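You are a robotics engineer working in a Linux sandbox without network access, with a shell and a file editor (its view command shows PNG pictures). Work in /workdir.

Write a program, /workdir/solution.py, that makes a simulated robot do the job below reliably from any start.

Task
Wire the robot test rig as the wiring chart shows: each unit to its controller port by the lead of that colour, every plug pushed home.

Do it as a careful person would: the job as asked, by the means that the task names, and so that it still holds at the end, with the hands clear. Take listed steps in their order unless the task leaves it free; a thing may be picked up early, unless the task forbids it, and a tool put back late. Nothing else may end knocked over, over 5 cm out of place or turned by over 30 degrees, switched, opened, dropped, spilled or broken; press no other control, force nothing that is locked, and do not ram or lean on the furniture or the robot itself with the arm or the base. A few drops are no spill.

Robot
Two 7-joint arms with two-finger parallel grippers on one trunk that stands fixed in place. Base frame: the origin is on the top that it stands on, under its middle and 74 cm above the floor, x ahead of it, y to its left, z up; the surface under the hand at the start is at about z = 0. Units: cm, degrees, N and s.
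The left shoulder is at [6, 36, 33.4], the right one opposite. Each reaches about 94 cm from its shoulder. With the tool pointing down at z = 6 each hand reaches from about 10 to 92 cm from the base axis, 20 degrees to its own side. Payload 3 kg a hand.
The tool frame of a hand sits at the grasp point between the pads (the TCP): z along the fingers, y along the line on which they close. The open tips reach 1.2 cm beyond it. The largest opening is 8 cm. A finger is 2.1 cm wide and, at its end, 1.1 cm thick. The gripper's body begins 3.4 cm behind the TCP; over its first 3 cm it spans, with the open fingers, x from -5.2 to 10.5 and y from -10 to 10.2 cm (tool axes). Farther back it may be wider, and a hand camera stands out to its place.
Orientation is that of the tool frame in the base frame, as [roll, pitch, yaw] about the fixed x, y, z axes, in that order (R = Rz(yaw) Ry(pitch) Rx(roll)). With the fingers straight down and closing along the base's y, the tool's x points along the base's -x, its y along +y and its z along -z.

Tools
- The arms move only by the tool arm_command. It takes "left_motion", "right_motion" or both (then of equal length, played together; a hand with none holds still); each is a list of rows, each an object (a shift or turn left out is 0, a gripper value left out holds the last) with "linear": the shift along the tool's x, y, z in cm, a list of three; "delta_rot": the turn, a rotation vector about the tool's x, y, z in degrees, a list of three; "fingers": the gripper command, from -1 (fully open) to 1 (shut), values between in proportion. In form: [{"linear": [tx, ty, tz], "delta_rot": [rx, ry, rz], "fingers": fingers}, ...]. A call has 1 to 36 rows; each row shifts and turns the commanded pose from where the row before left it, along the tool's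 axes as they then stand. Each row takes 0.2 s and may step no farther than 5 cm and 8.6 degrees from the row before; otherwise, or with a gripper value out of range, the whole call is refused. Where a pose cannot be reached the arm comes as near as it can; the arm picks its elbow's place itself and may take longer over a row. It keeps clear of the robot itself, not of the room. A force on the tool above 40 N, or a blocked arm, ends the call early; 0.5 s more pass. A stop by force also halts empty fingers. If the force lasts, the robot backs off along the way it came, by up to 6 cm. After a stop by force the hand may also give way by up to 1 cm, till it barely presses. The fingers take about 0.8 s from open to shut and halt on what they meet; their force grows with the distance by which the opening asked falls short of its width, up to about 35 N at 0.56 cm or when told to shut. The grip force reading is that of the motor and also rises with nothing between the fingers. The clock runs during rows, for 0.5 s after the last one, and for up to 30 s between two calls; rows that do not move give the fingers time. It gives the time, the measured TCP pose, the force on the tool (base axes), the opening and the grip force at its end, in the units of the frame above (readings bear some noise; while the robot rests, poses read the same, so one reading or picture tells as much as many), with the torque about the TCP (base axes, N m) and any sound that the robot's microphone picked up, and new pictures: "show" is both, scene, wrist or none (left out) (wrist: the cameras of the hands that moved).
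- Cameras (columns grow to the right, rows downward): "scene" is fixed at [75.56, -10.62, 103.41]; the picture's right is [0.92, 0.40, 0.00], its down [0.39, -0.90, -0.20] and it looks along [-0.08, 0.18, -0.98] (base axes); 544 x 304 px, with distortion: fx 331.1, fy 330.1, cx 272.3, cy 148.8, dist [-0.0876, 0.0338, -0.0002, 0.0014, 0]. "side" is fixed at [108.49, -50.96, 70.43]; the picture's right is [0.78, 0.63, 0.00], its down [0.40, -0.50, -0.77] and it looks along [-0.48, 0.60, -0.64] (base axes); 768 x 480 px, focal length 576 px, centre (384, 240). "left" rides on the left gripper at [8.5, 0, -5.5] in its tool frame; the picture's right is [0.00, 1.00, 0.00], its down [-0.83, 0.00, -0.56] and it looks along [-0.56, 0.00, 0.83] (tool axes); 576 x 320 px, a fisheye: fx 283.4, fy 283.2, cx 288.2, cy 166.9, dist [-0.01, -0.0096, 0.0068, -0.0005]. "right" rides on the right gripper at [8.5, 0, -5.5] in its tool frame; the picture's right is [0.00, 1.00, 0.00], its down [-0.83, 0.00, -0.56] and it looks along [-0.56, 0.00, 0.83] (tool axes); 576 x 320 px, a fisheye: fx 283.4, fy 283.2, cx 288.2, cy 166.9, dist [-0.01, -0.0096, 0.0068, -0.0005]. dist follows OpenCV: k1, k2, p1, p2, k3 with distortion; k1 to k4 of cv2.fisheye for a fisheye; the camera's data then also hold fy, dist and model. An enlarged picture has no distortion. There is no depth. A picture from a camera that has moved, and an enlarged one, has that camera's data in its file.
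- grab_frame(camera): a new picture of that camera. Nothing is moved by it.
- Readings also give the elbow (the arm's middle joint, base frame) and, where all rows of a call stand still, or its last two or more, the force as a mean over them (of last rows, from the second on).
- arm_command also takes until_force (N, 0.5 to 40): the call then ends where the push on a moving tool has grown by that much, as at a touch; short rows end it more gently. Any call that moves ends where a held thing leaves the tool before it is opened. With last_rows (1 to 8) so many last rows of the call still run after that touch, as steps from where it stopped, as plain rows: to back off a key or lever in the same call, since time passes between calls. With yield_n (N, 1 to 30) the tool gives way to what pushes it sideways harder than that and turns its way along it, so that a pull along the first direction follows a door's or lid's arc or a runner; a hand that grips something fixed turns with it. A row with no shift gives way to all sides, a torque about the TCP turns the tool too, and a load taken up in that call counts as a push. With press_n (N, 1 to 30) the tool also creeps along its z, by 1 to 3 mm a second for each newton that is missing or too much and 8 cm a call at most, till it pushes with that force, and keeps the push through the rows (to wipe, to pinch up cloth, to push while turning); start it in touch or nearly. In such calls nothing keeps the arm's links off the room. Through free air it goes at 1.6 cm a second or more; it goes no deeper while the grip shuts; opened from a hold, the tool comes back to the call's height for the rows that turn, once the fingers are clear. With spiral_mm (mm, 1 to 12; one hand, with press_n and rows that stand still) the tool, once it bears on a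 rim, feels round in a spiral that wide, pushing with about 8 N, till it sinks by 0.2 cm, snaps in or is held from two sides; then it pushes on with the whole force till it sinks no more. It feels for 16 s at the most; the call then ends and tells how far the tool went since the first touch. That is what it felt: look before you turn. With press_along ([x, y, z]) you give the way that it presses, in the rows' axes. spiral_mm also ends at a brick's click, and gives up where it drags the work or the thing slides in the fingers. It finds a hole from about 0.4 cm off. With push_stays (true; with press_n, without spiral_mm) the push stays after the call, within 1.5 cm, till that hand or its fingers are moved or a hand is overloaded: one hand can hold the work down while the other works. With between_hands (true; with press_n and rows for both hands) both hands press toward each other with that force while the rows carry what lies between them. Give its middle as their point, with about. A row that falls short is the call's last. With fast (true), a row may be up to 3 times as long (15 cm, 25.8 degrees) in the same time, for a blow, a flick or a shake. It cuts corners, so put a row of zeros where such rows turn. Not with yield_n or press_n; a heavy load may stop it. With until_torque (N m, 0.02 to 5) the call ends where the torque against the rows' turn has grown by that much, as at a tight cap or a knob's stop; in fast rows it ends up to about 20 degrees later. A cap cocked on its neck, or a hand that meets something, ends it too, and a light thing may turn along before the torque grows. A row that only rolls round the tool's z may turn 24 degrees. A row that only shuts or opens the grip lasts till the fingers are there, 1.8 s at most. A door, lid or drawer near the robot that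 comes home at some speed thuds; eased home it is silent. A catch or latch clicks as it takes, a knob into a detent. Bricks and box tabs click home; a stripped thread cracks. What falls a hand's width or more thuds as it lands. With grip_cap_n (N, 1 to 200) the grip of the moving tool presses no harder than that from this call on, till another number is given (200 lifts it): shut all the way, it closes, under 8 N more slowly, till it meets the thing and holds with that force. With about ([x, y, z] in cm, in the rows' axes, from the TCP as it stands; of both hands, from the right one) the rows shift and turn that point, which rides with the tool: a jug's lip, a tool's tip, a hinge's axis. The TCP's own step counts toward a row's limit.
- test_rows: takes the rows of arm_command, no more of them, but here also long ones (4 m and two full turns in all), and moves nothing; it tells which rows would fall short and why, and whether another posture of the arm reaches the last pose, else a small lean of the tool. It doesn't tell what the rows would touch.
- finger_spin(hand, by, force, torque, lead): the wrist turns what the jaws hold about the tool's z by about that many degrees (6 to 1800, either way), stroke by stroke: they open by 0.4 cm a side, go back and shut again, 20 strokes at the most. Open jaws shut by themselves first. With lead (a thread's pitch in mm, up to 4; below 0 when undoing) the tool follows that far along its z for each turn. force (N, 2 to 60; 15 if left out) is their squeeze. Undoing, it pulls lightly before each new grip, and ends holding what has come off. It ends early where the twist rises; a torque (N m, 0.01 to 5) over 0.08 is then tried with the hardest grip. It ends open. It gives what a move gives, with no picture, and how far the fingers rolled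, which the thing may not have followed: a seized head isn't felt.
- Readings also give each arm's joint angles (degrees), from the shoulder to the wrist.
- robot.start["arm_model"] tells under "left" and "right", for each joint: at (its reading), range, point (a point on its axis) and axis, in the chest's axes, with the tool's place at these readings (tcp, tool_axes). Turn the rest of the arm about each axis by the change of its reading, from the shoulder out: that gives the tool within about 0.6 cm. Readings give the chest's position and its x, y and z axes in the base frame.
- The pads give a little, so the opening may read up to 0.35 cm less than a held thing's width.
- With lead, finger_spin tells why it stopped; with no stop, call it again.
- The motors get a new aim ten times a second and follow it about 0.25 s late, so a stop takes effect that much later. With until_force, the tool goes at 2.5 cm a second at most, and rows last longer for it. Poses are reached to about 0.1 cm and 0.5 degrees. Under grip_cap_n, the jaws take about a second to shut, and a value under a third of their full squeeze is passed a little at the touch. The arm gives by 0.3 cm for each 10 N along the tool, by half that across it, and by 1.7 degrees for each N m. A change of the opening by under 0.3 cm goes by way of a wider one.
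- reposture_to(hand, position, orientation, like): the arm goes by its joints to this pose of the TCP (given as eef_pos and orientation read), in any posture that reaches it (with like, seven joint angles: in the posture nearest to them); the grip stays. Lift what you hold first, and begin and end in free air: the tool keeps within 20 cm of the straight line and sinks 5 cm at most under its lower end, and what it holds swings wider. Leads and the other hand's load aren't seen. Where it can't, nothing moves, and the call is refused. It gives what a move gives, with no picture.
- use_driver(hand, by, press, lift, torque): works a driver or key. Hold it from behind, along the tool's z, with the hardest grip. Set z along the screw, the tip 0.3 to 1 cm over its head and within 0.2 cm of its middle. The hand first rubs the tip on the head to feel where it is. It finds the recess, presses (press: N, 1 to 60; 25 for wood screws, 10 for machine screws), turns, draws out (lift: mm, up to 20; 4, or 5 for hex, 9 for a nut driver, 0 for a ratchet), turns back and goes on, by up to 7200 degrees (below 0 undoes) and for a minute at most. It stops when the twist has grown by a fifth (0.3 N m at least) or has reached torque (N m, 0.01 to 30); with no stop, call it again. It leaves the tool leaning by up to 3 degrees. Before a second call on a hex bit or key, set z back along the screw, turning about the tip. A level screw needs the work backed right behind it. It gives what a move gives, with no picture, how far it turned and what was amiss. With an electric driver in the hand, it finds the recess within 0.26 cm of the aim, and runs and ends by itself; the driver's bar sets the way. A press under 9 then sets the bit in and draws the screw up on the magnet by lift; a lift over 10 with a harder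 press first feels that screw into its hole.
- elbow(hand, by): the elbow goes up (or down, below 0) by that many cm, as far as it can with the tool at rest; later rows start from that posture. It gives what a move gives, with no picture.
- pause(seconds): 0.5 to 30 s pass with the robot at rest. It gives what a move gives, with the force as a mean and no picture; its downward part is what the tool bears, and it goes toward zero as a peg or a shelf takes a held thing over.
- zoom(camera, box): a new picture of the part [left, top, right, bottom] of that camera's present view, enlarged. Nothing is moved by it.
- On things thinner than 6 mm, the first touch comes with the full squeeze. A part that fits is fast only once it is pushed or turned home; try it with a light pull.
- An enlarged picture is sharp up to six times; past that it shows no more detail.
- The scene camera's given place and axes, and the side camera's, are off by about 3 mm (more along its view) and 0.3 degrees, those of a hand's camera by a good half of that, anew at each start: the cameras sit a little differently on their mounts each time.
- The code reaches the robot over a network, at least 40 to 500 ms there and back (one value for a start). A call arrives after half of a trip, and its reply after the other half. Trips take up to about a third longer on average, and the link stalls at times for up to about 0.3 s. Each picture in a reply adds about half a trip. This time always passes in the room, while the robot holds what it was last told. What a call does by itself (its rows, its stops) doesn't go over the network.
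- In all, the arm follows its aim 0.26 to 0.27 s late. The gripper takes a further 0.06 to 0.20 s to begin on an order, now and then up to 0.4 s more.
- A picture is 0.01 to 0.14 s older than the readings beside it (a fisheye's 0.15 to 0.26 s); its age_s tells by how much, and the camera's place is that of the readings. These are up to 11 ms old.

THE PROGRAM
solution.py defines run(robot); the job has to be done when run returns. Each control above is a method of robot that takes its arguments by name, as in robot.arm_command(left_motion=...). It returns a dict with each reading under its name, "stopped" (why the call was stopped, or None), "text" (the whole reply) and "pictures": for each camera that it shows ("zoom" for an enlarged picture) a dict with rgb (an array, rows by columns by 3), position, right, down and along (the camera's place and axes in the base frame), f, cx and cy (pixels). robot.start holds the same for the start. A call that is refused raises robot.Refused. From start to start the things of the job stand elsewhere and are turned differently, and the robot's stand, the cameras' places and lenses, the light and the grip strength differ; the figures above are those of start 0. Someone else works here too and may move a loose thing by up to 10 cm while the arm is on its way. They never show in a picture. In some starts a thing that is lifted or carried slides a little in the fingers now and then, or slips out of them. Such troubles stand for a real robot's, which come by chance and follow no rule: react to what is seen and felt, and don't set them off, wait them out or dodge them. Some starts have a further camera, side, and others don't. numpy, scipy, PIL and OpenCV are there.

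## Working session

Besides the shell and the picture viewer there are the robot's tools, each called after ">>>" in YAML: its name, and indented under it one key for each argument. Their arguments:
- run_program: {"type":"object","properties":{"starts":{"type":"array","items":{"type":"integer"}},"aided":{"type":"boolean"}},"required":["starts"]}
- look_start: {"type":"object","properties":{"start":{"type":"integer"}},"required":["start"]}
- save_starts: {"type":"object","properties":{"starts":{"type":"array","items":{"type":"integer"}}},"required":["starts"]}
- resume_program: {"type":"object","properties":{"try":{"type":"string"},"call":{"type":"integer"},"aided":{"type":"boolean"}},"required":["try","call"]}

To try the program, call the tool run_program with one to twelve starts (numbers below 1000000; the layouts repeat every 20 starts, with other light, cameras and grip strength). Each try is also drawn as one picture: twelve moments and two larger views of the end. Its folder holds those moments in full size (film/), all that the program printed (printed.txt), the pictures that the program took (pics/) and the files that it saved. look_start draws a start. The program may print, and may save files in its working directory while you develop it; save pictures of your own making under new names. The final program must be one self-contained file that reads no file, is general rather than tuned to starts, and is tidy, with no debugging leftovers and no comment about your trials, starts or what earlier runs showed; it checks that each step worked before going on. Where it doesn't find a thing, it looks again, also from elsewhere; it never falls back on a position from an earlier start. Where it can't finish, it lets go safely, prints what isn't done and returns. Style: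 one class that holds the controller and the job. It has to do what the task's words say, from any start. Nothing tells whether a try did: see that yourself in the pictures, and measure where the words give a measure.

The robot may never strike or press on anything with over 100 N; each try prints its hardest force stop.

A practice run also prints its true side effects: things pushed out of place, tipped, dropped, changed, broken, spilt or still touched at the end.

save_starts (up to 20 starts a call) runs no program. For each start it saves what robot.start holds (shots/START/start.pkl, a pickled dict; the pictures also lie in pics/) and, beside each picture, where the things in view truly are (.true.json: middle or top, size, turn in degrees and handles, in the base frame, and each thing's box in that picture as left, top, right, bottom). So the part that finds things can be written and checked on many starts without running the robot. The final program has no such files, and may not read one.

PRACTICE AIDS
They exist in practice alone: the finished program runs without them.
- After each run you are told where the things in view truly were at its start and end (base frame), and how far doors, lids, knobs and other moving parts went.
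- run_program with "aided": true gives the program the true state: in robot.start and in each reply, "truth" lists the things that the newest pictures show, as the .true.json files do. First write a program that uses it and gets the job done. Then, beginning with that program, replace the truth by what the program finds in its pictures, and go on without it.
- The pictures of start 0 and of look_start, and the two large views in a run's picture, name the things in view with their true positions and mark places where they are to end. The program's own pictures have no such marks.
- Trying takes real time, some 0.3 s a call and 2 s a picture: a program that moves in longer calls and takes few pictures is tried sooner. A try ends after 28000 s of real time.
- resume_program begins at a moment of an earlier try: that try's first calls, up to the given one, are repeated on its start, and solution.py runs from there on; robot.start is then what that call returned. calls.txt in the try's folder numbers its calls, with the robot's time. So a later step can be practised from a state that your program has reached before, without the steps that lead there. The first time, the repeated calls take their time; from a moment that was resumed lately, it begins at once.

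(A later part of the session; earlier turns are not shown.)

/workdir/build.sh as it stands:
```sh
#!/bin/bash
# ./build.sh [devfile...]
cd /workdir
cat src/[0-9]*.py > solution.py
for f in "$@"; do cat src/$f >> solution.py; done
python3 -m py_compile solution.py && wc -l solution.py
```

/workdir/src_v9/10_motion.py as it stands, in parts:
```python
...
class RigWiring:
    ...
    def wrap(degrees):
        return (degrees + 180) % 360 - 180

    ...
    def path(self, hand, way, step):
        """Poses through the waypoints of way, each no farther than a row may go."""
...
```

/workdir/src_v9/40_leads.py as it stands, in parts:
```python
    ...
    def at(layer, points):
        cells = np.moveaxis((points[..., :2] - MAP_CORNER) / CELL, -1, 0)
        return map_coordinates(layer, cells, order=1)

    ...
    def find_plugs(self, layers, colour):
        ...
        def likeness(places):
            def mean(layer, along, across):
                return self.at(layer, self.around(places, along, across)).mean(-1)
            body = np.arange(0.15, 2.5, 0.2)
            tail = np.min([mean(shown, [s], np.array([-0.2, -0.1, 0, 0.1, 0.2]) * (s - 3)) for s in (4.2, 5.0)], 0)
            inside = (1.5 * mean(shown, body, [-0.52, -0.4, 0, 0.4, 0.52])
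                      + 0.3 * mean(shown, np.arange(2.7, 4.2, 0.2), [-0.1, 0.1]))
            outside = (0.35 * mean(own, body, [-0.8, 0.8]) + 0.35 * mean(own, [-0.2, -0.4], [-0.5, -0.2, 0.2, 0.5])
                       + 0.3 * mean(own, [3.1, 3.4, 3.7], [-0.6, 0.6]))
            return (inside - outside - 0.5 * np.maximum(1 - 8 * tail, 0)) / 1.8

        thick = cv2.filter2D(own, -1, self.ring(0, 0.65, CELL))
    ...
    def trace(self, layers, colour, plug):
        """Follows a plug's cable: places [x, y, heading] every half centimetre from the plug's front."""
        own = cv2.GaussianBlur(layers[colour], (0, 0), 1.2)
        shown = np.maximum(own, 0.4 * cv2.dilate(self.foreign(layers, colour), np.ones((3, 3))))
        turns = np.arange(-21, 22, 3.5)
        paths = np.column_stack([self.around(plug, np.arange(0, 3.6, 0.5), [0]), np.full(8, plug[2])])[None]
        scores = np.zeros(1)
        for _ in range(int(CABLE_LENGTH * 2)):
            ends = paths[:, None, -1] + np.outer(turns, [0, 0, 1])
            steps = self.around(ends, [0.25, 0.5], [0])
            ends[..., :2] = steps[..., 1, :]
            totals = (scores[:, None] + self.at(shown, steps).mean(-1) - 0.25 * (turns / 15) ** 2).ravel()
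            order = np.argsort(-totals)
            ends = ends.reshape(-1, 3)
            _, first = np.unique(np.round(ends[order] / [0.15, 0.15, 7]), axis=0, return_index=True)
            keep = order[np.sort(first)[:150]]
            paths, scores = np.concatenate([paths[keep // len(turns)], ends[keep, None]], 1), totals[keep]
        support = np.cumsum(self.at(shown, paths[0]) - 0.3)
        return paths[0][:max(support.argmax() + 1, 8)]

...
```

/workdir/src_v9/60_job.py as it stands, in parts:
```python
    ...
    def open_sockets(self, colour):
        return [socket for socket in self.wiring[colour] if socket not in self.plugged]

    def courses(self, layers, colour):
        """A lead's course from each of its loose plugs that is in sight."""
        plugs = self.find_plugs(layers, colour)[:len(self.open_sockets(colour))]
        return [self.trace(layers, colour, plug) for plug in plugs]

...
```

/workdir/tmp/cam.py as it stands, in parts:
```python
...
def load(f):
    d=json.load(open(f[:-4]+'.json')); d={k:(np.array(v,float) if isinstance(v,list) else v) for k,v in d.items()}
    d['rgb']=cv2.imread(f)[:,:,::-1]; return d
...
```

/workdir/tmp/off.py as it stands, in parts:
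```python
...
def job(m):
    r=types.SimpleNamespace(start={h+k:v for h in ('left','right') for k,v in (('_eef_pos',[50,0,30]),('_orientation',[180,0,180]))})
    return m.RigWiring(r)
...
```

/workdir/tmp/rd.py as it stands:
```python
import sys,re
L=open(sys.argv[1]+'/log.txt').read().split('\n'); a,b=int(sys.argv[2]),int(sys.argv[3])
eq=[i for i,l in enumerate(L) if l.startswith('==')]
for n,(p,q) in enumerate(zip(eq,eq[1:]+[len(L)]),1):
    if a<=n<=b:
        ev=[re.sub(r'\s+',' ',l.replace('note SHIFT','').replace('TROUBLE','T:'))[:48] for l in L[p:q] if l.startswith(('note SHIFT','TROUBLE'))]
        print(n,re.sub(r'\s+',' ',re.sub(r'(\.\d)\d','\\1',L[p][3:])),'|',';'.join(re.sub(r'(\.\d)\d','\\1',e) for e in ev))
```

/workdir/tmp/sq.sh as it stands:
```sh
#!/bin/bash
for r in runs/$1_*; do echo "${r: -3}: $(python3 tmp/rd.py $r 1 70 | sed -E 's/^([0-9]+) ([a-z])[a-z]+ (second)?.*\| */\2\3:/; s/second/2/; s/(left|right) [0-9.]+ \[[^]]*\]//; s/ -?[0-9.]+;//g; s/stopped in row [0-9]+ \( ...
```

>>> run_program:
  starts: [300,301,307,308,309,310,311,315,316,318,319]

```text
start 300: the program ran to its end; ended at 1224 s after 436 calls; force stops 0; side effects: none; picture: runs/027_start300/film.png
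truly, at the start (base frame, cm): red lead middle [68.6, 10.0, 0.3]; red plug middle [58.3, 6.7, 0.7], turned 94.0 degrees; red plug middle [57.1, 12.6, 0.7], turned 87.0 degrees; yellow lead middle [64.8, -23.8, 0.3]; yellow plug middle [54.2, -19.5, 0.7], turned 58.0 degrees; yellow plug middle [57.8, -15.2, 0.7], turned 53.0 degrees; blue lead middle [61.0, 13.4, 0.4]; blue plug middle [52.5, 5.8, 0.6], turned 114.0 degrees; blue plug middle [48.6, 13.8, 0.6], turned 97.0 degrees; white lead middle [66.4, -7.0, 0.3]; white plug middle [55.1, -4.9, 0.7], turned 65.0 degrees; white plug middle [57.6, 0.4, 0.7], turned 65.0 degrees; green lead middle [67.6, 34.4, 0.3]; green plug middle [57.5, 29.6, 0.7], turned 101.0 degrees; green plug middle [56.4, 35.3, 0.7], turned 101.0 degrees; purple lead middle [65.1, -29.5, 0.4]
truly, at the end (base frame, cm): red lead middle [56.8, -17.5, 1.4]; red plug middle [47.3, -28.6, 2.8], turned 90.0 degrees; red plug middle [47.3, -6.5, 2.8], turned 90.0 degrees; yellow lead middle [57.0, -10.4, 1.6]; yellow plug middle [47.3, -20.8, 2.8], turned 90.0 degrees; yellow plug middle [47.4, 0.3, 2.9], turned 89.0 degrees; blue lead middle [57.1, -2.9, 1.3]; blue plug middle [47.1, -13.0, 2.8], turned 90.0 degrees; blue plug middle [47.1, 7.1, 2.8], turned 90.0 degrees; white lead middle [57.1, 7.0, 1.3]; white plug middle [47.1, -3.1, 2.8], turned 90.0 degrees; white plug middle [47.1, 17.0, 2.8], turned 90.0 degrees; green lead middle [57.0, 14.2, 1.5]; green plug middle [47.3, 3.7, 2.8], turned 90.0 degrees; green plug middle [47.3, 24.8, 2.8], turned 90.0 degrees; purple lead middle [56.8, 21.6, 1.5]
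All twelve plugs are home.
plugged 12 maps 21

start 301: the program ran to its end; ended at 1263 s after 451 calls; force stops 0; side effects: none; picture: runs/027_start301/film.png
truly, at the start (base frame, cm): red lead middle [56.0, 4.5, 0.3]; red plug middle [45.1, 1.6, 0.7], turned 90.0 degrees; red plug middle [45.1, 7.4, 0.7], turned 90.0 degrees; yellow lead middle [64.8, -21.8, 0.3]; yellow plug middle [54.2, -25.5, 0.7], turned 94.0 degrees; yellow plug middle [53.7, -19.7, 0.7], turned 94.0 degrees; blue lead middle [56.1, 16.9, 0.3]; blue plug middle [46.2, 11.0, 0.7], turned 106.0 degrees; blue plug middle [44.6, 16.6, 0.7], turned 106.0 degrees; white lead middle [55.5, -17.6, 0.3]; white plug middle [44.0, -20.8, 0.7], turned 67.0 degrees; white plug middle [46.3, -15.5, 0.7], turned 67.0 degrees; green lead middle [62.3, 25.7, 0.3]; green plug middle [51.7, 21.9, 0.7], turned 95.0 degrees; green plug middle [51.2, 27.7, 0.7], turned 95.0 degrees; purple lead middle [64.6, -37.4, 0.3]
truly, at the end (base frame, cm): red lead middle [51.8, -22.6, 1.6]; red plug middle [42.3, -33.6, 2.8], turned 90.0 degrees; red plug middle [42.3, -11.5, 2.8], turned 89.0 degrees; yellow lead middle [52.0, -15.3, 1.4]; yellow plug middle [42.4, -25.8, 2.9], turned 90.0 degrees; yellow plug middle [42.3, -4.7, 2.8], turned 89.0 degrees; blue lead middle [52.1, -7.9, 1.3]; blue plug middle [42.1, -18.0, 2.8], turned 90.0 degrees; blue plug middle [42.1, 2.1, 2.8], turned 90.0 degrees; white lead middle [51.7, 3.2, 1.8]; white plug middle [42.1, -8.1, 2.8], turned 90.0 degrees; white plug middle [42.1, 12.0, 2.8], turned 90.0 degrees; green lead middle [52.0, 9.1, 1.5]; green plug middle [42.3, -1.3, 2.8], turned 90.0 degrees; green plug middle [42.3, 19.8,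 2.8], turned 89.0 degrees; purple lead middle [51.8, 16.5, 1.5]
All twelve plugs are home.
plugged 12 maps 21

start 307: the program ran to its end; ended at 1161 s after 447 calls; force stops 0; side effects: none; picture: runs/027_start307/film.png
truly, at the start (base frame, cm): red lead middle [51.3, 5.8, 0.3]; red plug middle [40.0, 6.2, 0.7], turned 73.0 degrees; red plug middle [41.7, 11.8, 0.7], turned 73.0 degrees; yellow lead middle [53.0, -13.0, 0.3]; yellow plug middle [43.5, -18.6, 0.7], turned 101.0 degrees; yellow plug middle [41.5, -13.0, 0.7], turned 106.0 degrees; blue lead middle [58.1, 15.8, 0.3]; blue plug middle [46.9, 18.0, 0.7], turned 64.0 degrees; blue plug middle [49.4, 23.2, 0.7], turned 64.0 degrees; white lead middle [56.9, -10.5, 0.4]; white plug middle [45.7, -7.3, 0.7], turned 63.0 degrees; white plug middle [49.0, -2.4, 0.7], turned 61.0 degrees; green lead middle [50.4, 30.6, 0.3]; green plug middle [40.2, 25.7, 0.7], turned 100.0 degrees; green plug middle [39.2, 31.4, 0.7], turned 100.0 degrees; purple lead middle [61.5, -27.1, 0.3]
truly, at the end (base frame, cm): red lead middle [46.8, -17.6, 1.6]; red plug middle [37.4, -28.6, 2.9], turned 90.0 degrees; red plug middle [37.3, -6.5, 2.8], turned 89.0 degrees; yellow lead middle [47.0, -10.2, 1.5]; yellow plug middle [37.3, -20.8, 2.8], turned 90.0 degrees; yellow plug middle [37.3, 0.3, 2.8], turned 90.0 degrees; blue lead middle [47.1, -3.2, 1.4]; blue plug middle [37.1, -13.0, 2.8], turned 90.0 degrees; blue plug middle [37.1, 7.1, 2.8], turned 89.0 degrees; white lead middle [47.1, 7.1, 1.3]; white plug middle [37.1, -3.1, 2.8], turned 90.0 degrees; white plug middle [37.1, 17.0, 2.8], turned 90.0 degrees; green lead middle [47.0, 14.3, 1.5]; green plug middle [37.4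, 3.7, 2.9], turned 91.0 degrees; green plug middle [37.3, 24.8, 2.8], turned 90.0 degrees; purple lead middle [46.8, 21.6, 1.5]
All twelve plugs are home.
plugged 12 maps 21

start 308: the program ran to its end; ended at 1129 s after 405 calls; force stops 0; side effects: none; picture: runs/027_start308/film.png
truly, at the start (base frame, cm): red lead middle [60.9, -2.5, 0.3]; red plug middle [49.6, -2.3, 0.7], turned 74.0 degrees; red plug middle [51.2, 3.3, 0.7], turned 74.0 degrees; yellow lead middle [59.2, -22.5, 0.3]; yellow plug middle [47.5, -24.7, 0.7], turned 90.0 degrees; yellow plug middle [49.1, -19.1, 0.7], turned 90.0 degrees; blue lead middle [56.6, 7.9, 0.3]; blue plug middle [45.1, 7.6, 0.7], turned 77.0 degrees; blue plug middle [46.5, 13.3, 0.7], turned 77.0 degrees; white lead middle [64.8, -13.8, 0.3]; white plug middle [54.6, -14.9, 0.7], turned 75.0 degrees; white plug middle [53.3, -9.1, 0.7], turned 74.0 degrees; green lead middle [54.4, 17.2, 0.3]; green plug middle [43.4, 20.1, 0.7], turned 61.0 degrees; green plug middle [46.3, 25.1, 0.7], turned 61.0 degrees; purple lead middle [63.2, -33.1, 0.5]
truly, at the end (base frame, cm): red lead middle [51.8, -22.7, 1.6]; red plug middle [42.3, -33.6, 2.8], turned 90.0 degrees; red plug middle [42.3, -11.5, 2.8], turned 89.0 degrees; yellow lead middle [52.0, -15.4, 1.3]; yellow plug middle [42.3, -25.8, 2.8], turned 90.0 degrees; yellow plug middle [42.3, -4.7, 2.8], turned 89.0 degrees; blue lead middle [52.1, -7.8, 1.6]; blue plug middle [42.1, -18.0, 2.8], turned 91.0 degrees; blue plug middle [42.1, 2.1, 2.8], turned 90.0 degrees; white lead middle [52.1, 2.0, 1.4]; white plug middle [42.1, -8.1, 2.8], turned 90.0 degrees; white plug middle [42.1, 12.0, 2.8], turned 90.0 degrees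; green lead middle [52.0, 9.3, 1.3]; green plug middle [42.3, -1.3, 2.8], turned 91.0 degrees; green plug middle [42.3, 19.8, 2.8], turned 89.0 degrees; purple lead middle [51.8, 16.6, 1.8]
All twelve plugs are home.
plugged 12 maps 20

start 309: the program ran to its end; ended at 1269 s after 472 calls; force stops 0; side effects: none; picture: runs/027_start309/film.png
truly, at the start (base frame, cm): red lead middle [61.2, 25.8, 0.3]; red plug middle [50.9, 21.3, 0.7], turned 98.0 degrees; red plug middle [50.0, 27.1, 0.7], turned 98.0 degrees; yellow lead middle [66.9, 3.9, 0.3]; yellow plug middle [58.3, -3.5, 0.7], turned 116.0 degrees; yellow plug middle [55.8, 1.8, 0.7], turned 116.0 degrees; blue lead middle [68.2, 36.0, 0.3]; blue plug middle [58.3, 30.2, 0.7], turned 106.0 degrees; blue plug middle [56.7, 35.8, 0.7], turned 106.0 degrees; white lead middle [63.0, 12.9, 0.3]; white plug middle [51.6, 10.9, 0.7], turned 85.0 degrees; white plug middle [52.1, 16.7, 0.7], turned 85.0 degrees; green lead middle [59.5, 46.9, 0.3]; green plug middle [48.2, 46.8, 0.7], turned 75.0 degrees; green plug middle [49.7, 52.4, 0.7], turned 75.0 degrees; purple lead middle [68.2, -9.0, 0.3]
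truly, at the end (base frame, cm): red lead middle [56.8, -2.4, 1.7]; red plug middle [47.3, -13.6, 2.8], turned 91.0 degrees; red plug middle [47.3, 8.5, 2.8], turned 90.0 degrees; yellow lead middle [57.0, 4.9, 1.4]; yellow plug middle [47.4, -5.8, 2.9], turned 91.0 degrees; yellow plug middle [47.3, 15.3, 2.8], turned 90.0 degrees; blue lead middle [57.1, 12.1, 1.7]; blue plug middle [47.1, 22.1, 2.8], turned -90.0 degrees; blue plug middle [47.1, 2.0, 2.8], turned -90.0 degrees; white lead middle [57.1, 22.0, 1.4]; white plug middle [47.1, 11.9, 2.8], turned 90.0 degrees; white plug middle [47.1, 32.0, 2.8], turned 90.0 degrees; green lead middle [57.0, 29.2, 1.7]; green plug middle [47.3, 18.7, 2.9], turned 90.0 degrees; green plug middle [47.3, 39.8, 2.8], turned 90.0 degrees; purple lead middle [56.8, 36.5, 1.5]
All twelve plugs are home.
plugged 12 maps 23

start 310: the program ran to its end; ended at 1235 s after 440 calls; force stops 0; side effects: none; picture: runs/027_start310/film.png
truly, at the start (base frame, cm): red lead middle [64.0, 24.8, 0.3]; red plug middle [53.0, 22.1, 0.7], turned 89.0 degrees; red plug middle [53.1, 27.9, 0.7], turned 89.0 degrees; yellow lead middle [62.3, 4.1, 0.3]; yellow plug middle [52.0, -0.6, 0.7], turned 100.0 degrees; yellow plug middle [51.0, 5.1, 0.7], turned 100.0 degrees; blue lead middle [63.3, 33.3, 0.3]; blue plug middle [51.8, 33.4, 0.7], turned 75.0 degrees; blue plug middle [53.3, 39.0, 0.7], turned 75.0 degrees; white lead middle [56.9, 15.9, 0.3]; white plug middle [46.8, 10.4, 0.7], turned 103.0 degrees; white plug middle [45.4, 16.1, 0.7], turned 103.0 degrees; green lead middle [56.2, 39.2, 0.4]; green plug middle [45.0, 40.4, 0.7], turned 69.0 degrees; green plug middle [47.0, 45.9, 0.7], turned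 69.0 degrees; purple lead middle [65.0, -7.8, 0.3]
truly, at the end (base frame, cm): red lead middle [51.8, -2.6, 1.6]; red plug middle [42.3, -13.6, 2.9], turned 90.0 degrees; red plug middle [42.3, 8.5, 2.8], turned 90.0 degrees; yellow lead middle [52.0, 4.6, 1.3]; yellow plug middle [42.4, -5.8, 2.8], turned 90.0 degrees; yellow plug middle [42.3, 15.3, 2.8], turned 89.0 degrees; blue lead middle [52.2, 12.2, 1.6]; blue plug middle [42.1, 2.0, 2.8], turned 90.0 degrees; blue plug middle [42.1, 22.1, 2.8], turned 90.0 degrees; white lead middle [52.1, 22.0, 1.4]; white plug middle [42.1, 11.9, 2.8], turned 90.0 degrees; white plug middle [42.1, 32.0, 2.8], turned 90.0 degrees; green lead middle [52.0, 29.2, 1.4]; green plug middle [42.3, 18.7, 2.8], turned 91.0 degrees; green plug middle [42.4, 39.8, 2.9], turned 90.0 degrees; purple lead middle [51.8, 36.5, 1.5]
All twelve plugs are home.
plugged 12 maps 21

start 311: the program ran to its end; ended at 1234 s after 459 calls; force stops 0; side effects: none; picture: runs/027_start311/film.png
truly, at the start (base frame, cm): red lead middle [59.0, -2.5, 0.3]; red plug middle [47.7, -2.2, 0.7], turned 74.0 degrees; red plug middle [49.1, 2.3, 0.7], turned 81.0 degrees; yellow lead middle [65.5, -12.5, 0.2]; yellow plug middle [54.7, -15.9, 0.7], turned 93.0 degrees; yellow plug middle [54.5, -10.1, 0.7], turned 93.0 degrees; blue lead middle [53.7, 6.0, 0.3]; blue plug middle [42.2, 5.8, 0.7], turned 78.0 degrees; blue plug middle [43.6, 11.4, 0.7], turned 76.0 degrees; white lead middle [55.4, -13.2, 0.5]; white plug middle [44.1, -11.9, 0.7], turned 68.0 degrees; white plug middle [46.2, -6.5, 0.7], turned 68.0 degrees; green lead middle [56.6, 30.0, 0.3]; green plug middle [47.9, 22.8, 0.7], turned 115.0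 degrees; green plug middle [45.4, 28.1, 0.7], turned 115.0 degrees; purple lead middle [64.4, -23.8, 0.3]
truly, at the end (base frame, cm): red lead middle [46.8, -22.5, 1.4]; red plug middle [37.3, -33.6, 2.8], turned 91.0 degrees; red plug middle [37.3, -11.5, 2.8], turned 89.0 degrees; yellow lead middle [47.0, -15.1, 1.6]; yellow plug middle [37.3, -25.8, 2.8], turned 91.0 degrees; yellow plug middle [37.3, -4.7, 2.8], turned 90.0 degrees; blue lead middle [47.1, -7.9, 1.4]; blue plug middle [37.1, -18.0, 2.8], turned 90.0 degrees; blue plug middle [37.1, 2.1, 2.8], turned 90.0 degrees; white lead middle [47.1, 1.9, 1.3]; white plug middle [37.1, -8.1, 2.8], turned 91.0 degrees; white plug middle [37.1, 12.0, 2.8], turned 90.0 degrees; green lead middle [46.9, 9.2, 1.2]; green plug middle [37.3, -1.3, 2.7], turned 91.0 degrees; green plug middle [37.3, 19.8, 2.8], turned 90.0 degrees; purple lead middle [46.8, 16.6, 1.6]
All twelve plugs are home.
plugged 12 maps 23

start 315: the program ran to its end; ended at 1121 s after 405 calls; force stops 0; side effects: none; picture: runs/027_start315/film.png
truly, at the start (base frame, cm): red lead middle [58.8, 9.7, 0.3]; red plug middle [49.4, 3.5, 0.7], turned 109.0 degrees; red plug middle [47.5, 9.0, 0.7], turned 109.0 degrees; yellow lead middle [53.8, -20.6, 0.4]; yellow plug middle [43.8, -16.8, 0.6], turned 54.0 degrees; yellow plug middle [46.2, -11.6, 0.7], turned 53.0 degrees; blue lead middle [61.1, 23.2, 0.3]; blue plug middle [51.1, 17.4, 0.7], turned 105.0 degrees; blue plug middle [49.6, 23.0, 0.7], turned 105.0 degrees; white lead middle [51.3, 1.7, 0.3]; white plug middle [42.8, -1.3, 0.7], turned 123.0 degrees; white plug middle [39.7, 3.6, 0.7], turned 122.0 degrees; green lead middle [59.3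, 31.9, 0.3]; green plug middle [48.1, 30.3, 0.7], turned 83.0 degrees; green plug middle [48.8, 36.1, 0.7], turned 83.0 degrees; purple lead middle [55.7, -29.4, 0.5]
truly, at the end (base frame, cm): red lead middle [46.8, -17.7, 1.6]; red plug middle [37.3, -28.6, 2.8], turned 90.0 degrees; red plug middle [37.3, -6.5, 2.8], turned 89.0 degrees; yellow lead middle [47.0, -10.2, 1.5]; yellow plug middle [37.3, -20.8, 2.8], turned 90.0 degrees; yellow plug middle [37.3, 0.3, 2.8], turned 90.0 degrees; blue lead middle [47.1, -3.0, 1.3]; blue plug middle [37.1, -13.0, 2.8], turned 90.0 degrees; blue plug middle [37.1, 7.1, 2.8], turned 90.0 degrees; white lead middle [46.2, 5.3, 1.5]; white plug middle [37.1, -3.1, 2.8], turned 91.0 degrees; white plug middle [37.1, 17.0, 2.8], turned 90.0 degrees; green lead middle [47.0, 14.3, 1.4]; green plug middle [37.3, 3.7, 2.8], turned 91.0 degrees; green plug middle [37.3, 24.8, 2.7], turned 89.0 degrees; purple lead middle [46.8, 21.5, 1.8]
All twelve plugs are home.
plugged 12 maps 20

start 316: the program ran to its end; ended at 1382 s after 509 calls; force stops 0; side effects: none; picture: runs/027_start316/film.png
truly, at the start (base frame, cm): red lead middle [65.2, 15.2, 0.6]; red plug middle [56.9, 21.4, 0.8], turned -117.0 degrees; red plug middle [57.5, 23.1, 0.6], turned -144.0 degrees; yellow lead middle [61.2, -1.1, 0.3]; yellow plug middle [51.8, -7.4, 0.7], turned 109.0 degrees; yellow plug middle [49.9, -2.0, 0.7], turned 109.0 degrees; blue lead middle [63.6, 31.9, 0.3]; blue plug middle [53.4, 27.8, 0.7], turned 105.0 degrees; blue plug middle [51.9, 33.4, 0.7], turned 105.0 degrees; white lead middle [63.9, 9.2, 0.3]; white plug middle [54.1, 3.1, 0.7], turned 109.0 degrees; white plug middle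 [52.9, 7.5, 0.7], turned 115.0 degrees; green lead middle [75.3, 35.6, 0.2]; green plug middle [64.1, 37.5, 0.7], turned 66.0 degrees; green plug middle [66.5, 42.8, 0.7], turned 66.0 degrees; purple lead middle [70.9, -18.3, 0.3]
truly, at the end (base frame, cm): red lead middle [56.8, -7.5, 1.9]; red plug middle [47.3, 3.5, 2.8], turned -91.0 degrees; red plug middle [47.3, -18.6, 2.8], turned -90.0 degrees; yellow lead middle [57.0, -0.5, 1.3]; yellow plug middle [47.3, -10.8, 2.8], turned 90.0 degrees; yellow plug middle [47.4, 10.3, 2.9], turned 88.0 degrees; blue lead middle [57.1, 6.6, 1.4]; blue plug middle [47.1, -3.0, 2.8], turned 90.0 degrees; blue plug middle [47.1, 17.1, 2.8], turned 90.0 degrees; white lead middle [57.1, 17.0, 1.5]; white plug middle [47.1, 6.9, 2.8], turned 90.0 degrees; white plug middle [47.1, 27.0, 2.8], turned 90.0 degrees; green lead middle [57.0, 24.0, 1.6]; green plug middle [47.3, 13.7, 2.8], turned 90.0 degrees; green plug middle [47.3, 34.8, 2.8], turned 90.0 degrees; purple lead middle [56.8, 31.5, 1.3]
All twelve plugs are home.
plugged 12 maps 28

start 318: the program ran to its end; ended at 1428 s after 473 calls; force stops 0; side effects: none; picture: runs/027_start318/film.png
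truly, at the start (base frame, cm): red lead middle [60.7, 3.0, 0.4]; red plug middle [49.1, 3.9, 0.7], turned 69.0 degrees; red plug middle [51.7, 9.3, 0.6], turned 74.0 degrees; yellow lead middle [60.6, -12.9, 0.3]; yellow plug middle [49.9, -16.4, 0.7], turned 93.0 degrees; yellow plug middle [49.6, -10.6, 0.7], turned 93.0 degrees; blue lead middle [68.0, 17.2, 0.3]; blue plug middle [56.6, 18.5, 0.7], turned 69.0 degrees; blue plug middle [58.7, 23.9, 0.7], turned 69.0 degrees; white lead middle [64.1, -0.1, 0.3]; white plug middle [54.5, -6.6, 0.7], turned 109.0 degrees; white plug middle [52.8, -1.0, 0.7], turned 107.0 degrees; green lead middle [62.0, 30.6, 0.3]; green plug middle [51.3, 27.2, 0.7], turned 92.0 degrees; green plug middle [51.0, 33.0, 0.7], turned 92.0 degrees; purple lead middle [60.9, -26.0, 0.3]
truly, at the end (base frame, cm): red lead middle [56.8, -17.6, 1.6]; red plug middle [47.3, -28.6, 2.8], turned 90.0 degrees; red plug middle [47.3, -6.5, 2.8], turned 90.0 degrees; yellow lead middle [57.0, -10.4, 1.3]; yellow plug middle [47.3, -20.8, 2.8], turned 90.0 degrees; yellow plug middle [47.3, 0.3, 2.8], turned 89.0 degrees; blue lead middle [57.1, -3.1, 1.3]; blue plug middle [47.1, -13.0, 2.8], turned 90.0 degrees; blue plug middle [47.1, 7.1, 2.8], turned 90.0 degrees; white lead middle [57.2, 7.1, 1.6]; white plug middle [47.1, -3.1, 2.8], turned 90.0 degrees; white plug middle [47.1, 17.0, 2.8], turned 90.0 degrees; green lead middle [57.0, 14.2, 1.4]; green plug middle [47.3, 3.7, 2.8], turned 91.0 degrees; green plug middle [47.3, 24.8, 2.8], turned 90.0 degrees; purple lead middle [56.8, 21.5, 1.5]
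All twelve plugs are home.
plugged 12 maps 24

start 319: the program ran to its end; ended at 1228 s after 440 calls; force stops 0; side effects: none; picture: runs/027_start319/film.png
truly, at the start (base frame, cm): red lead middle [63.6, 26.7, 0.3]; red plug middle [53.2, 22.5, 0.7], turned 98.0 degrees; red plug middle [52.3, 28.2, 0.7], turned 98.0 degrees; yellow lead middle [71.8, -2.8, 0.3]; yellow plug middle [60.5, -2.1, 0.7], turned 72.0 degrees; yellow plug middle [62.3, 3.4, 0.7], turned 72.0 degrees; blue lead middle [69.9, 33.9, 0.3]; blue plug middle [58.5, 32.2, 0.7], turned 86.0 degrees; blue plug middle [59.2, 37.9, 0.7], turned 83.0 degrees; white lead middle [67.8, 17.5, 0.3]; white plug middle [58.5, 10.6, 0.7], turned 112.0 degrees; white plug middle [56.4, 16.0, 0.7], turned 112.0 degrees; green lead middle [60.6, 41.8, 0.3]; green plug middle [49.1, 43.8, 0.7], turned 57.0 degrees; green plug middle [52.2, 48.7, 0.7], turned 57.0 degrees; purple lead middle [62.6, -11.5, 0.3]
truly, at the end (base frame, cm): red lead middle [56.8, -2.4, 1.5]; red plug middle [47.3, -13.6, 2.8], turned 91.0 degrees; red plug middle [47.3, 8.5, 2.8], turned 90.0 degrees; yellow lead middle [57.0, 4.9, 1.5]; yellow plug middle [47.3, -5.8, 2.8], turned 91.0 degrees; yellow plug middle [47.3, 15.3, 2.8], turned 90.0 degrees; blue lead middle [57.1, 12.1, 1.4]; blue plug middle [47.1, 2.0, 2.8], turned 91.0 degrees; blue plug middle [47.1, 22.1, 2.8], turned 90.0 degrees; white lead middle [57.1, 21.9, 1.3]; white plug middle [47.1, 11.9, 2.8], turned 90.0 degrees; white plug middle [47.1, 32.0, 2.8], turned 90.0 degrees; green lead middle [56.9, 29.7, 1.5]; green plug middle [47.3, 18.7, 2.8], turned 90.0 degrees; green plug middle [47.3, 39.8, 2.8], turned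 90.0 degrees; purple lead middle [56.9, 36.5, 1.5]
All twelve plugs are home.
plugged 12 maps 21
```

```bash
cd /workdir; tmp/sq.sh 027; python3 tmp/rd.py runs/027_start316 1 30 | grep -v second | tail -14; ./build.sh
```

```text
300: w:L w: w2: b:L b: b2: g:L g: g2: r:L r:L r: r2: p:L p:L p: p2: y:L y: y2: 
301: b:L b: b2: g:L g: g2: y:L y:S L y: y2: w:L w:S L w: w2: r:L r: r2: p:L p: p2: 
307: w:L w: w2: b:L b: b2: g:L g: g2: y:L y: y2: r:L r: r2: p:L P p:L p:S L p: p2: 
308: g:L g: g2: y:L y: y2: r:L r: r2: w:L w: w2: b:L b: b2: p:L p:S L p: p2: 
309: y:L y: y2: w:L w: w2: b:L ;T: the held thing b:L b: b2: g:L g: g2: r:L r:S r:S r: r2: p:L p:L p: p2: 
310: y:L y: y2: w:L w: w2: r:L r: r2: g:L P g:L g: g2: b:L b: b2: p:L p:L p: p2: 
311: g:L g: g2: w:L w: w2: r:L r: r2: b:L b: b2: y:L P y:S L y: y2: p:L P p:L p:S p:S L p: p2:T: seat all_home green 6 0.17127364880142 
315: w:L w: w2: b:L b: b2: g:L g: g2: y:L y: y2: r:L r: r2: p:L p:L p: p2: 
316: y:L ;T: the held thin y:L P y:L y: y2: b:L b: b2: p:L p:L p: p2: r:L pull ;T: the cable is no longer there r:L P ;T: the cable is no longer there r:L pull ;T: the cable is no longer there r:L P r:L r: r2: w:L w: w2: g:L P ;T: the held thing g:L P g:L g: g2: 
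318: y:L y: y2: b:L b:L b:S L b:L b:S L b: b2: g:L g: g2: p:L p:L p: p2: r:L r: r2: w:L w: w2: 
319: w:L w: w2: b:L b: b2: g:L g: g2: p:L p:L p: p2: y:L P y:L y: y2: r:L r: r2: 
10 purple [ 19.2 -28.3 104.1] [ 27.1 -27.6 106.8] |  layout 2.5; left 22.5 [ 18.4 33.6 -10.3]
11 purple [ 16.0 14.4 100.2 ] [25.3 14.8 98.5] | 
13 red [11.6 8.0 93.2] |  layout 999; pull 53.9; left 17.5 [ 23.2 17.3 128.2];T: the cable is no longer there
14 red [11.4 8.2 90. ] [ 12.7 7.7 106.6] |  layout 999; pull 55.0; pull 53.7; left 17.5 [ 22.4 17.1 124.1];T: the cable is no longer there
15 red [ 12.6 7.7 104.6] |  layout 999; pull 54.6; left 15.5 [23.3 15.2 97.6];T: the cable is no longer there
16 red [ 9.5 9.7 -27.7 ] [ 12.7 10.0 -168.5] |  layout 999; pull -3.3; pull 75.1; left 12.5 [ 15.7 4.1 -27.7 ]
17 red [ 5.3 11.9 -40.2] [ 8.6 12.2 -126.5 ] |  layout 11.4; right 22.0 [ 20.4 -35.9 -5.1]
18 red [ 17.4 -16.4 -91.7] [ 26.2 -17.1 -97.5 ] | 
20 white [ 6.9 -9.0 17.4] [ 5.4 -4.9 23.5] |  layout 2.1; left 21.0 [ 18.9 21.9 161.5]
21 white [ 25.1 2.8 101.1] [ 18.8 2.7 103.9] | 
23 green [ 19.0 31.2 -24.0] [ 16.8 26.1 -23.8] |  layout 999; pull -3.1; pull -2.7; left 13.0 [ 16.0 26.2 -13.5];T: stopped in row 5 (left hand): the held thing 
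24 green [ 17.1 31.5 -22.6] [ 16.7 26. -25.0] |  layout 999; pull -3.2; pull -3.0; left 14.5 [ 16.8 26.9 -12.1]
25 green [ 6.0 32.6 -11.5] [ 11.2 26.5 -25.9] |  layout 6.3; left 22.5 [ 20.8 29.6 205.3]
26 green [19.3 8.4 85.7] [27.1 13.5 90. ] | 
1254 solution.py
```

```bash
cd /workdir && python3 - <<'E'
import cv2, numpy as np
ims=[cv2.resize(cv2.imread(f'runs/027_start316/map{n:02d}.png')[:330,330:700],None,fx=1.1,fy=1.1) for n in (12,13,14,15,16,17)]
cv2.imwrite('tmp/m.jpg',np.vstack([np.hstack(ims[:3]),np.hstack(ims[3:])]))
E
```

```text
(no output)
```

View /workdir/tmp/m.jpg

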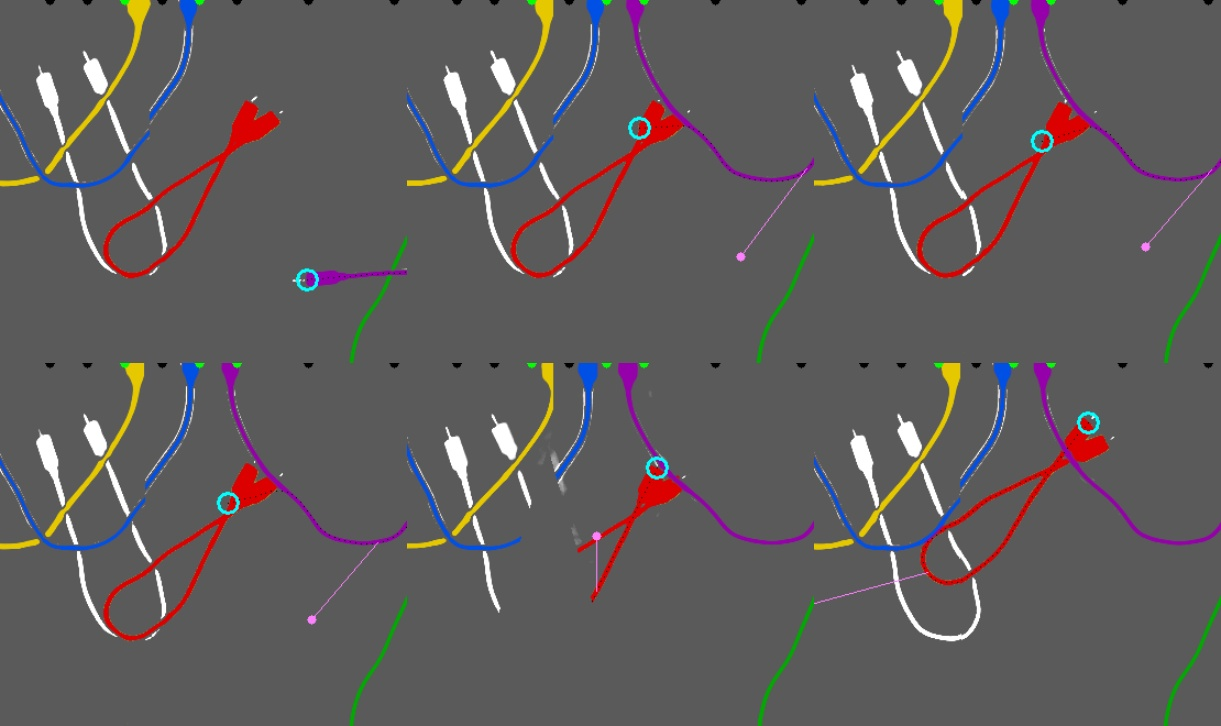

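```bash
cd /workdir && python3 - <<'E'
def sub(f,a,b):
    s=open(f).read(); assert s.count(a)==1,(f,a,s.count(a)); open(f,'w').write(s.replace(a,b))
f='src/40_leads.py'
sub(f,'''            tail = np.min([mean(shown, [s], np.array([-0.2, -0.1, 0, 0.1, 0.2]) * (s - 3)) for s in (4.2, 5.0)], 0)
''','''            fan = np.array([-0.2, -0.1, 0, 0.1, 0.2])
            tail = np.min([mean(shown, [s], fan * (s - 3)) for s in (4.2, 5.0)], 0)
            cable = np.max([mean(own, [s], fan * (s - 3)) for s in (4.6, 5.4, 6.2)], 0)
''')
sub(f,'''            return (inside - outside - 0.5 * np.maximum(1 - 8 * tail, 0)) / 1.8
''','''            return (inside - outside - 0.5 * np.maximum(1 - 8 * tail, 0) - 0.3 * np.maximum(1 - 10 * cable, 0)) / 1.8
''')
sub(f,'''        support = np.cumsum(self.at(shown, paths[0]) - 0.3)
''','''        support = np.cumsum(self.at(own, paths[0]) + self.at(shown, paths[0]) - 0.5)
''')
E
cat > tmp/cmp2.py <<'E'
# compare found plugs/courses between two source dirs on saved maps
import sys; sys.path.insert(0,'tmp')
from off import *
from multiprocessing import Pool
np.set_printoptions(precision=1,suppress=True)
def mod(d):
    src=''.join(open(f).read() for f in sorted(glob.glob(d+'/[0-9]*.py')))
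    m=types.ModuleType('sol'); exec(compile(src,'sol','exec'),m.__dict__); return m
M=[mod(sys.argv[1]),mod('src')]
def one(f):
    D=pickle.load(open(f,'rb'))
    L={k:v.astype(np.float32)/255 for k,v in D['layers'].items()}
    res=[]; n=0
    for c in M[0].COLOURS:
        out=[]
        for m in M:
            j=job(m); j.origin,j.axes,j.wiring,j.plugged=D['origin'],D['axes'],D['wiring'],D['plugged']
            out.append(sorted(j.courses(L,c),key=lambda x:x[0,0]+x[0,1]) if j.open_sockets(c) else [])
        n+=len(out[0])
        same=len(out[0])==len(out[1]) and all(any(np.linalg.norm(a[0,:2]-b[0,:2])<0.3 and abs(j.wrap(a[0,2]-b[0,2]))<8 and abs(len(a)-len(b))<5 for b in out[1]) for a in out[0])
        if not same: res.append(f"{f[5:8]} {f[14:17]} {f[-6:-4]} {c[0]} "+'  =>  '.join(' '.join(f'{x[0]}{len(x)}' for x in o) for o in out))
    return n,res
F=[f for g in sys.argv[2:] for f in sorted(glob.glob(g))]
with Pool(2) as p: R=p.map(one,F)
print(len(F),sum(r[0] for r in R))
for r in R:
    for l in r[1]: print(l)
E
time python3 tmp/cmp2.py src_v9 'runs/027_start316/map1[2-7].pkl' 'runs/02[467]_start*/map01.pkl' 'runs/012_start136/map01.pkl'
```

```text
40 440
027 316 12 r [ 11.9   7.9 109.5]9  =>  [ 10.6   9.9 -35.4]76
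027 316 13 r [11.6  8.1 93.2]71  =>  [ 10.7   9.8 -35.3]76
027 316 14 r [11.4  8.2 90. ]71 [ 12.8   7.7 106.7]72  =>  [ 11.   10.4 -45.4]76
027 316 15 r [ 12.7   7.7 104.7]72  =>  [ 10.6   9.9 -35.6]76
027 316 16 r [  9.5   9.7 -27.7]28 [  12.7   10.  -168.6]27  =>  [  9.5   9.7 -27.7]28 [ 11.1  11.6 -56.7]28
027 316 16 w [ 6.8 -9.1 18.7]33 [ 5.6 -4.8 25.7]76  =>  [ 6.8 -9.1 18.7]33 [ 5.6 -4.8 25.7]17
027 316 17 r [  5.4  11.9 -40.3]76 [   8.7   12.2 -126.5]22  =>  [  5.4  11.9 -40.3]76 [  7.1  13.5 -62.6]76
026 292 01 w [10.  -6.3  5.7]74 [ 11.1  -1.9 166.4]23  =>  [10.  -6.3  5.7]75
027 316 01 r [ 11.9   8.  108. ]9  =>  [ 10.7  10.  -35.4]76
012 136 01 r [ 11.9   8.1 108.4]9  =>  [ 11.   10.7 -46.3]76
real	3m21.810s
user	6m28.683s
sys	0m0.793s
```

```bash
cd /workdir && time python3 tmp/cmp2.py src_v9 'runs/02[467]_start*/map0[58].pkl' 'runs/02[467]_start*/map1[147].pkl' 'runs/024_start246/map2[0-8].pkl' | cut -c1-170
```

```text
174 1074
024 241 05 r [   6.1    4.7 -179.5]13 [ 2.4 10.3  1.4]76  =>  [ 2.5  4.6 -0.5]76 [ 2.4 10.3  1.4]76
024 252 08 r [ 1.4  1.8 -7.2]76 [  4.5   7.3 -30.2]76  =>  [  2.    2.2 -31.6]75 [  4.5   7.3 -30.2]76
024 256 05 r [ 11.8   7.9 109. ]9 [ 10.6  12.  -52.7]76  =>  [ 10.6   9.9 -35.2]76 [ 10.6  12.  -52.7]76
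026 292 08 r [ 1.3  1.8 -7.7]76 [  4.4   7.3 -30.5]76  =>  [  2.    2.2 -31.6]75 [  4.4   7.3 -30.5]76
026 292 08 w [10.  -6.3  6.4]76 [ 11.1  -1.9 165.3]24  =>  [10.  -6.3  6.4]76
027 301 05 r [ 2.4 10.3 -0. ]76  =>  [ 2.5  4.6 -1.5]76 [ 2.4 10.3 -0. ]76
027 301 08 r [   6.1    4.4 -184.5]13 [ 2.4 10.3  1.2]76  =>  [ 2.5  4.6 -0. ]76 [ 2.4 10.3  1.2]76
027 316 05 r [ 12.1   8.  109.8]9  =>  [ 10.8  10.  -35.8]76
024 241 11 r [   6.2    4.7 -180. ]14 [ 2.4 10.4  0.6]76  =>  [ 2.5  4.6 -0.5]76 [ 2.4 10.4  0.6]76
024 241 14 r [   6.2    4.7 -180. ]14 [ 2.4 10.3  0.1]76  =>  [ 2.5  4.6 -1.4]76 [ 2.4 10.3  0.1]76
024 252 11 r [ 1.5  1.8 -6.1]76 [  4.5   7.3 -30.2]76  =>  [  2.1   2.4 -33.8]74 [  4.5   7.3 -30.2]76
024 255 17 y [ 26.3 -13.6  99.6]66  =>  [ 26.3 -13.6  99.6]76
026 292 11 r [ 1.3  1.7 -5.8]76 [  4.5   7.2 -30.9]76  =>  [  2.    2.3 -33.3]75 [  4.5   7.2 -30.9]76
026 292 11 w [10.  -6.3  6.5]75 [ 11.1  -1.9 165.2]24  =>  [10.  -6.3  6.5]76
026 292 14 r [ 1.2  1.7 -5.4]76 [  4.4   7.2 -30.4]76  =>  [  2.    2.3 -33.1]75 [  4.4   7.2 -30.4]76
027 301 11 r [ 2.4 10.3  1.4]76  =>  [ 2.5  4.6 -0.6]76 [ 2.4 10.3  1.4]76
027 307 11 r [  2.4   4.8 -17.6]76 [  4.1  10.2 -17.2]76  =>  [  4.1  10.2 -17.2]76
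027 316 11 r [ 11.8   7.9 108.5]9  =>  [ 10.7   9.8 -35.4]76
027 316 14 r [11.4  8.2 90. ]71 [ 12.8   7.7 106.7]72  =>  [ 11.   10.4 -45.4]76
027 316 17 r [  5.4  11.9 -40.3]76 [   8.7   12.2 -126.5]22  =>  [  5.4  11.9 -40.3]76 [  7.1  13.5 -62.6]76
027 319 17 y [ 25.8 -16.8  97.8]76  =>  [ 25.8 -16.8  97.8]63
real	9m18.395s
user	16m38.302s
sys	0m2.743s
```

```bash
cd /workdir && ./build.sh && awk 'length>120' solution.py; grep -nE "open\(|pickle|imwrite|truth|say\(" solution.py; python3 -m pyflakes solution.py 2>&1 | head; cp solution.py tmp/solution_v10.py; cp -r src src_v10
```

```text
1256 solution.py
python3.13: No module named pyflakes
```

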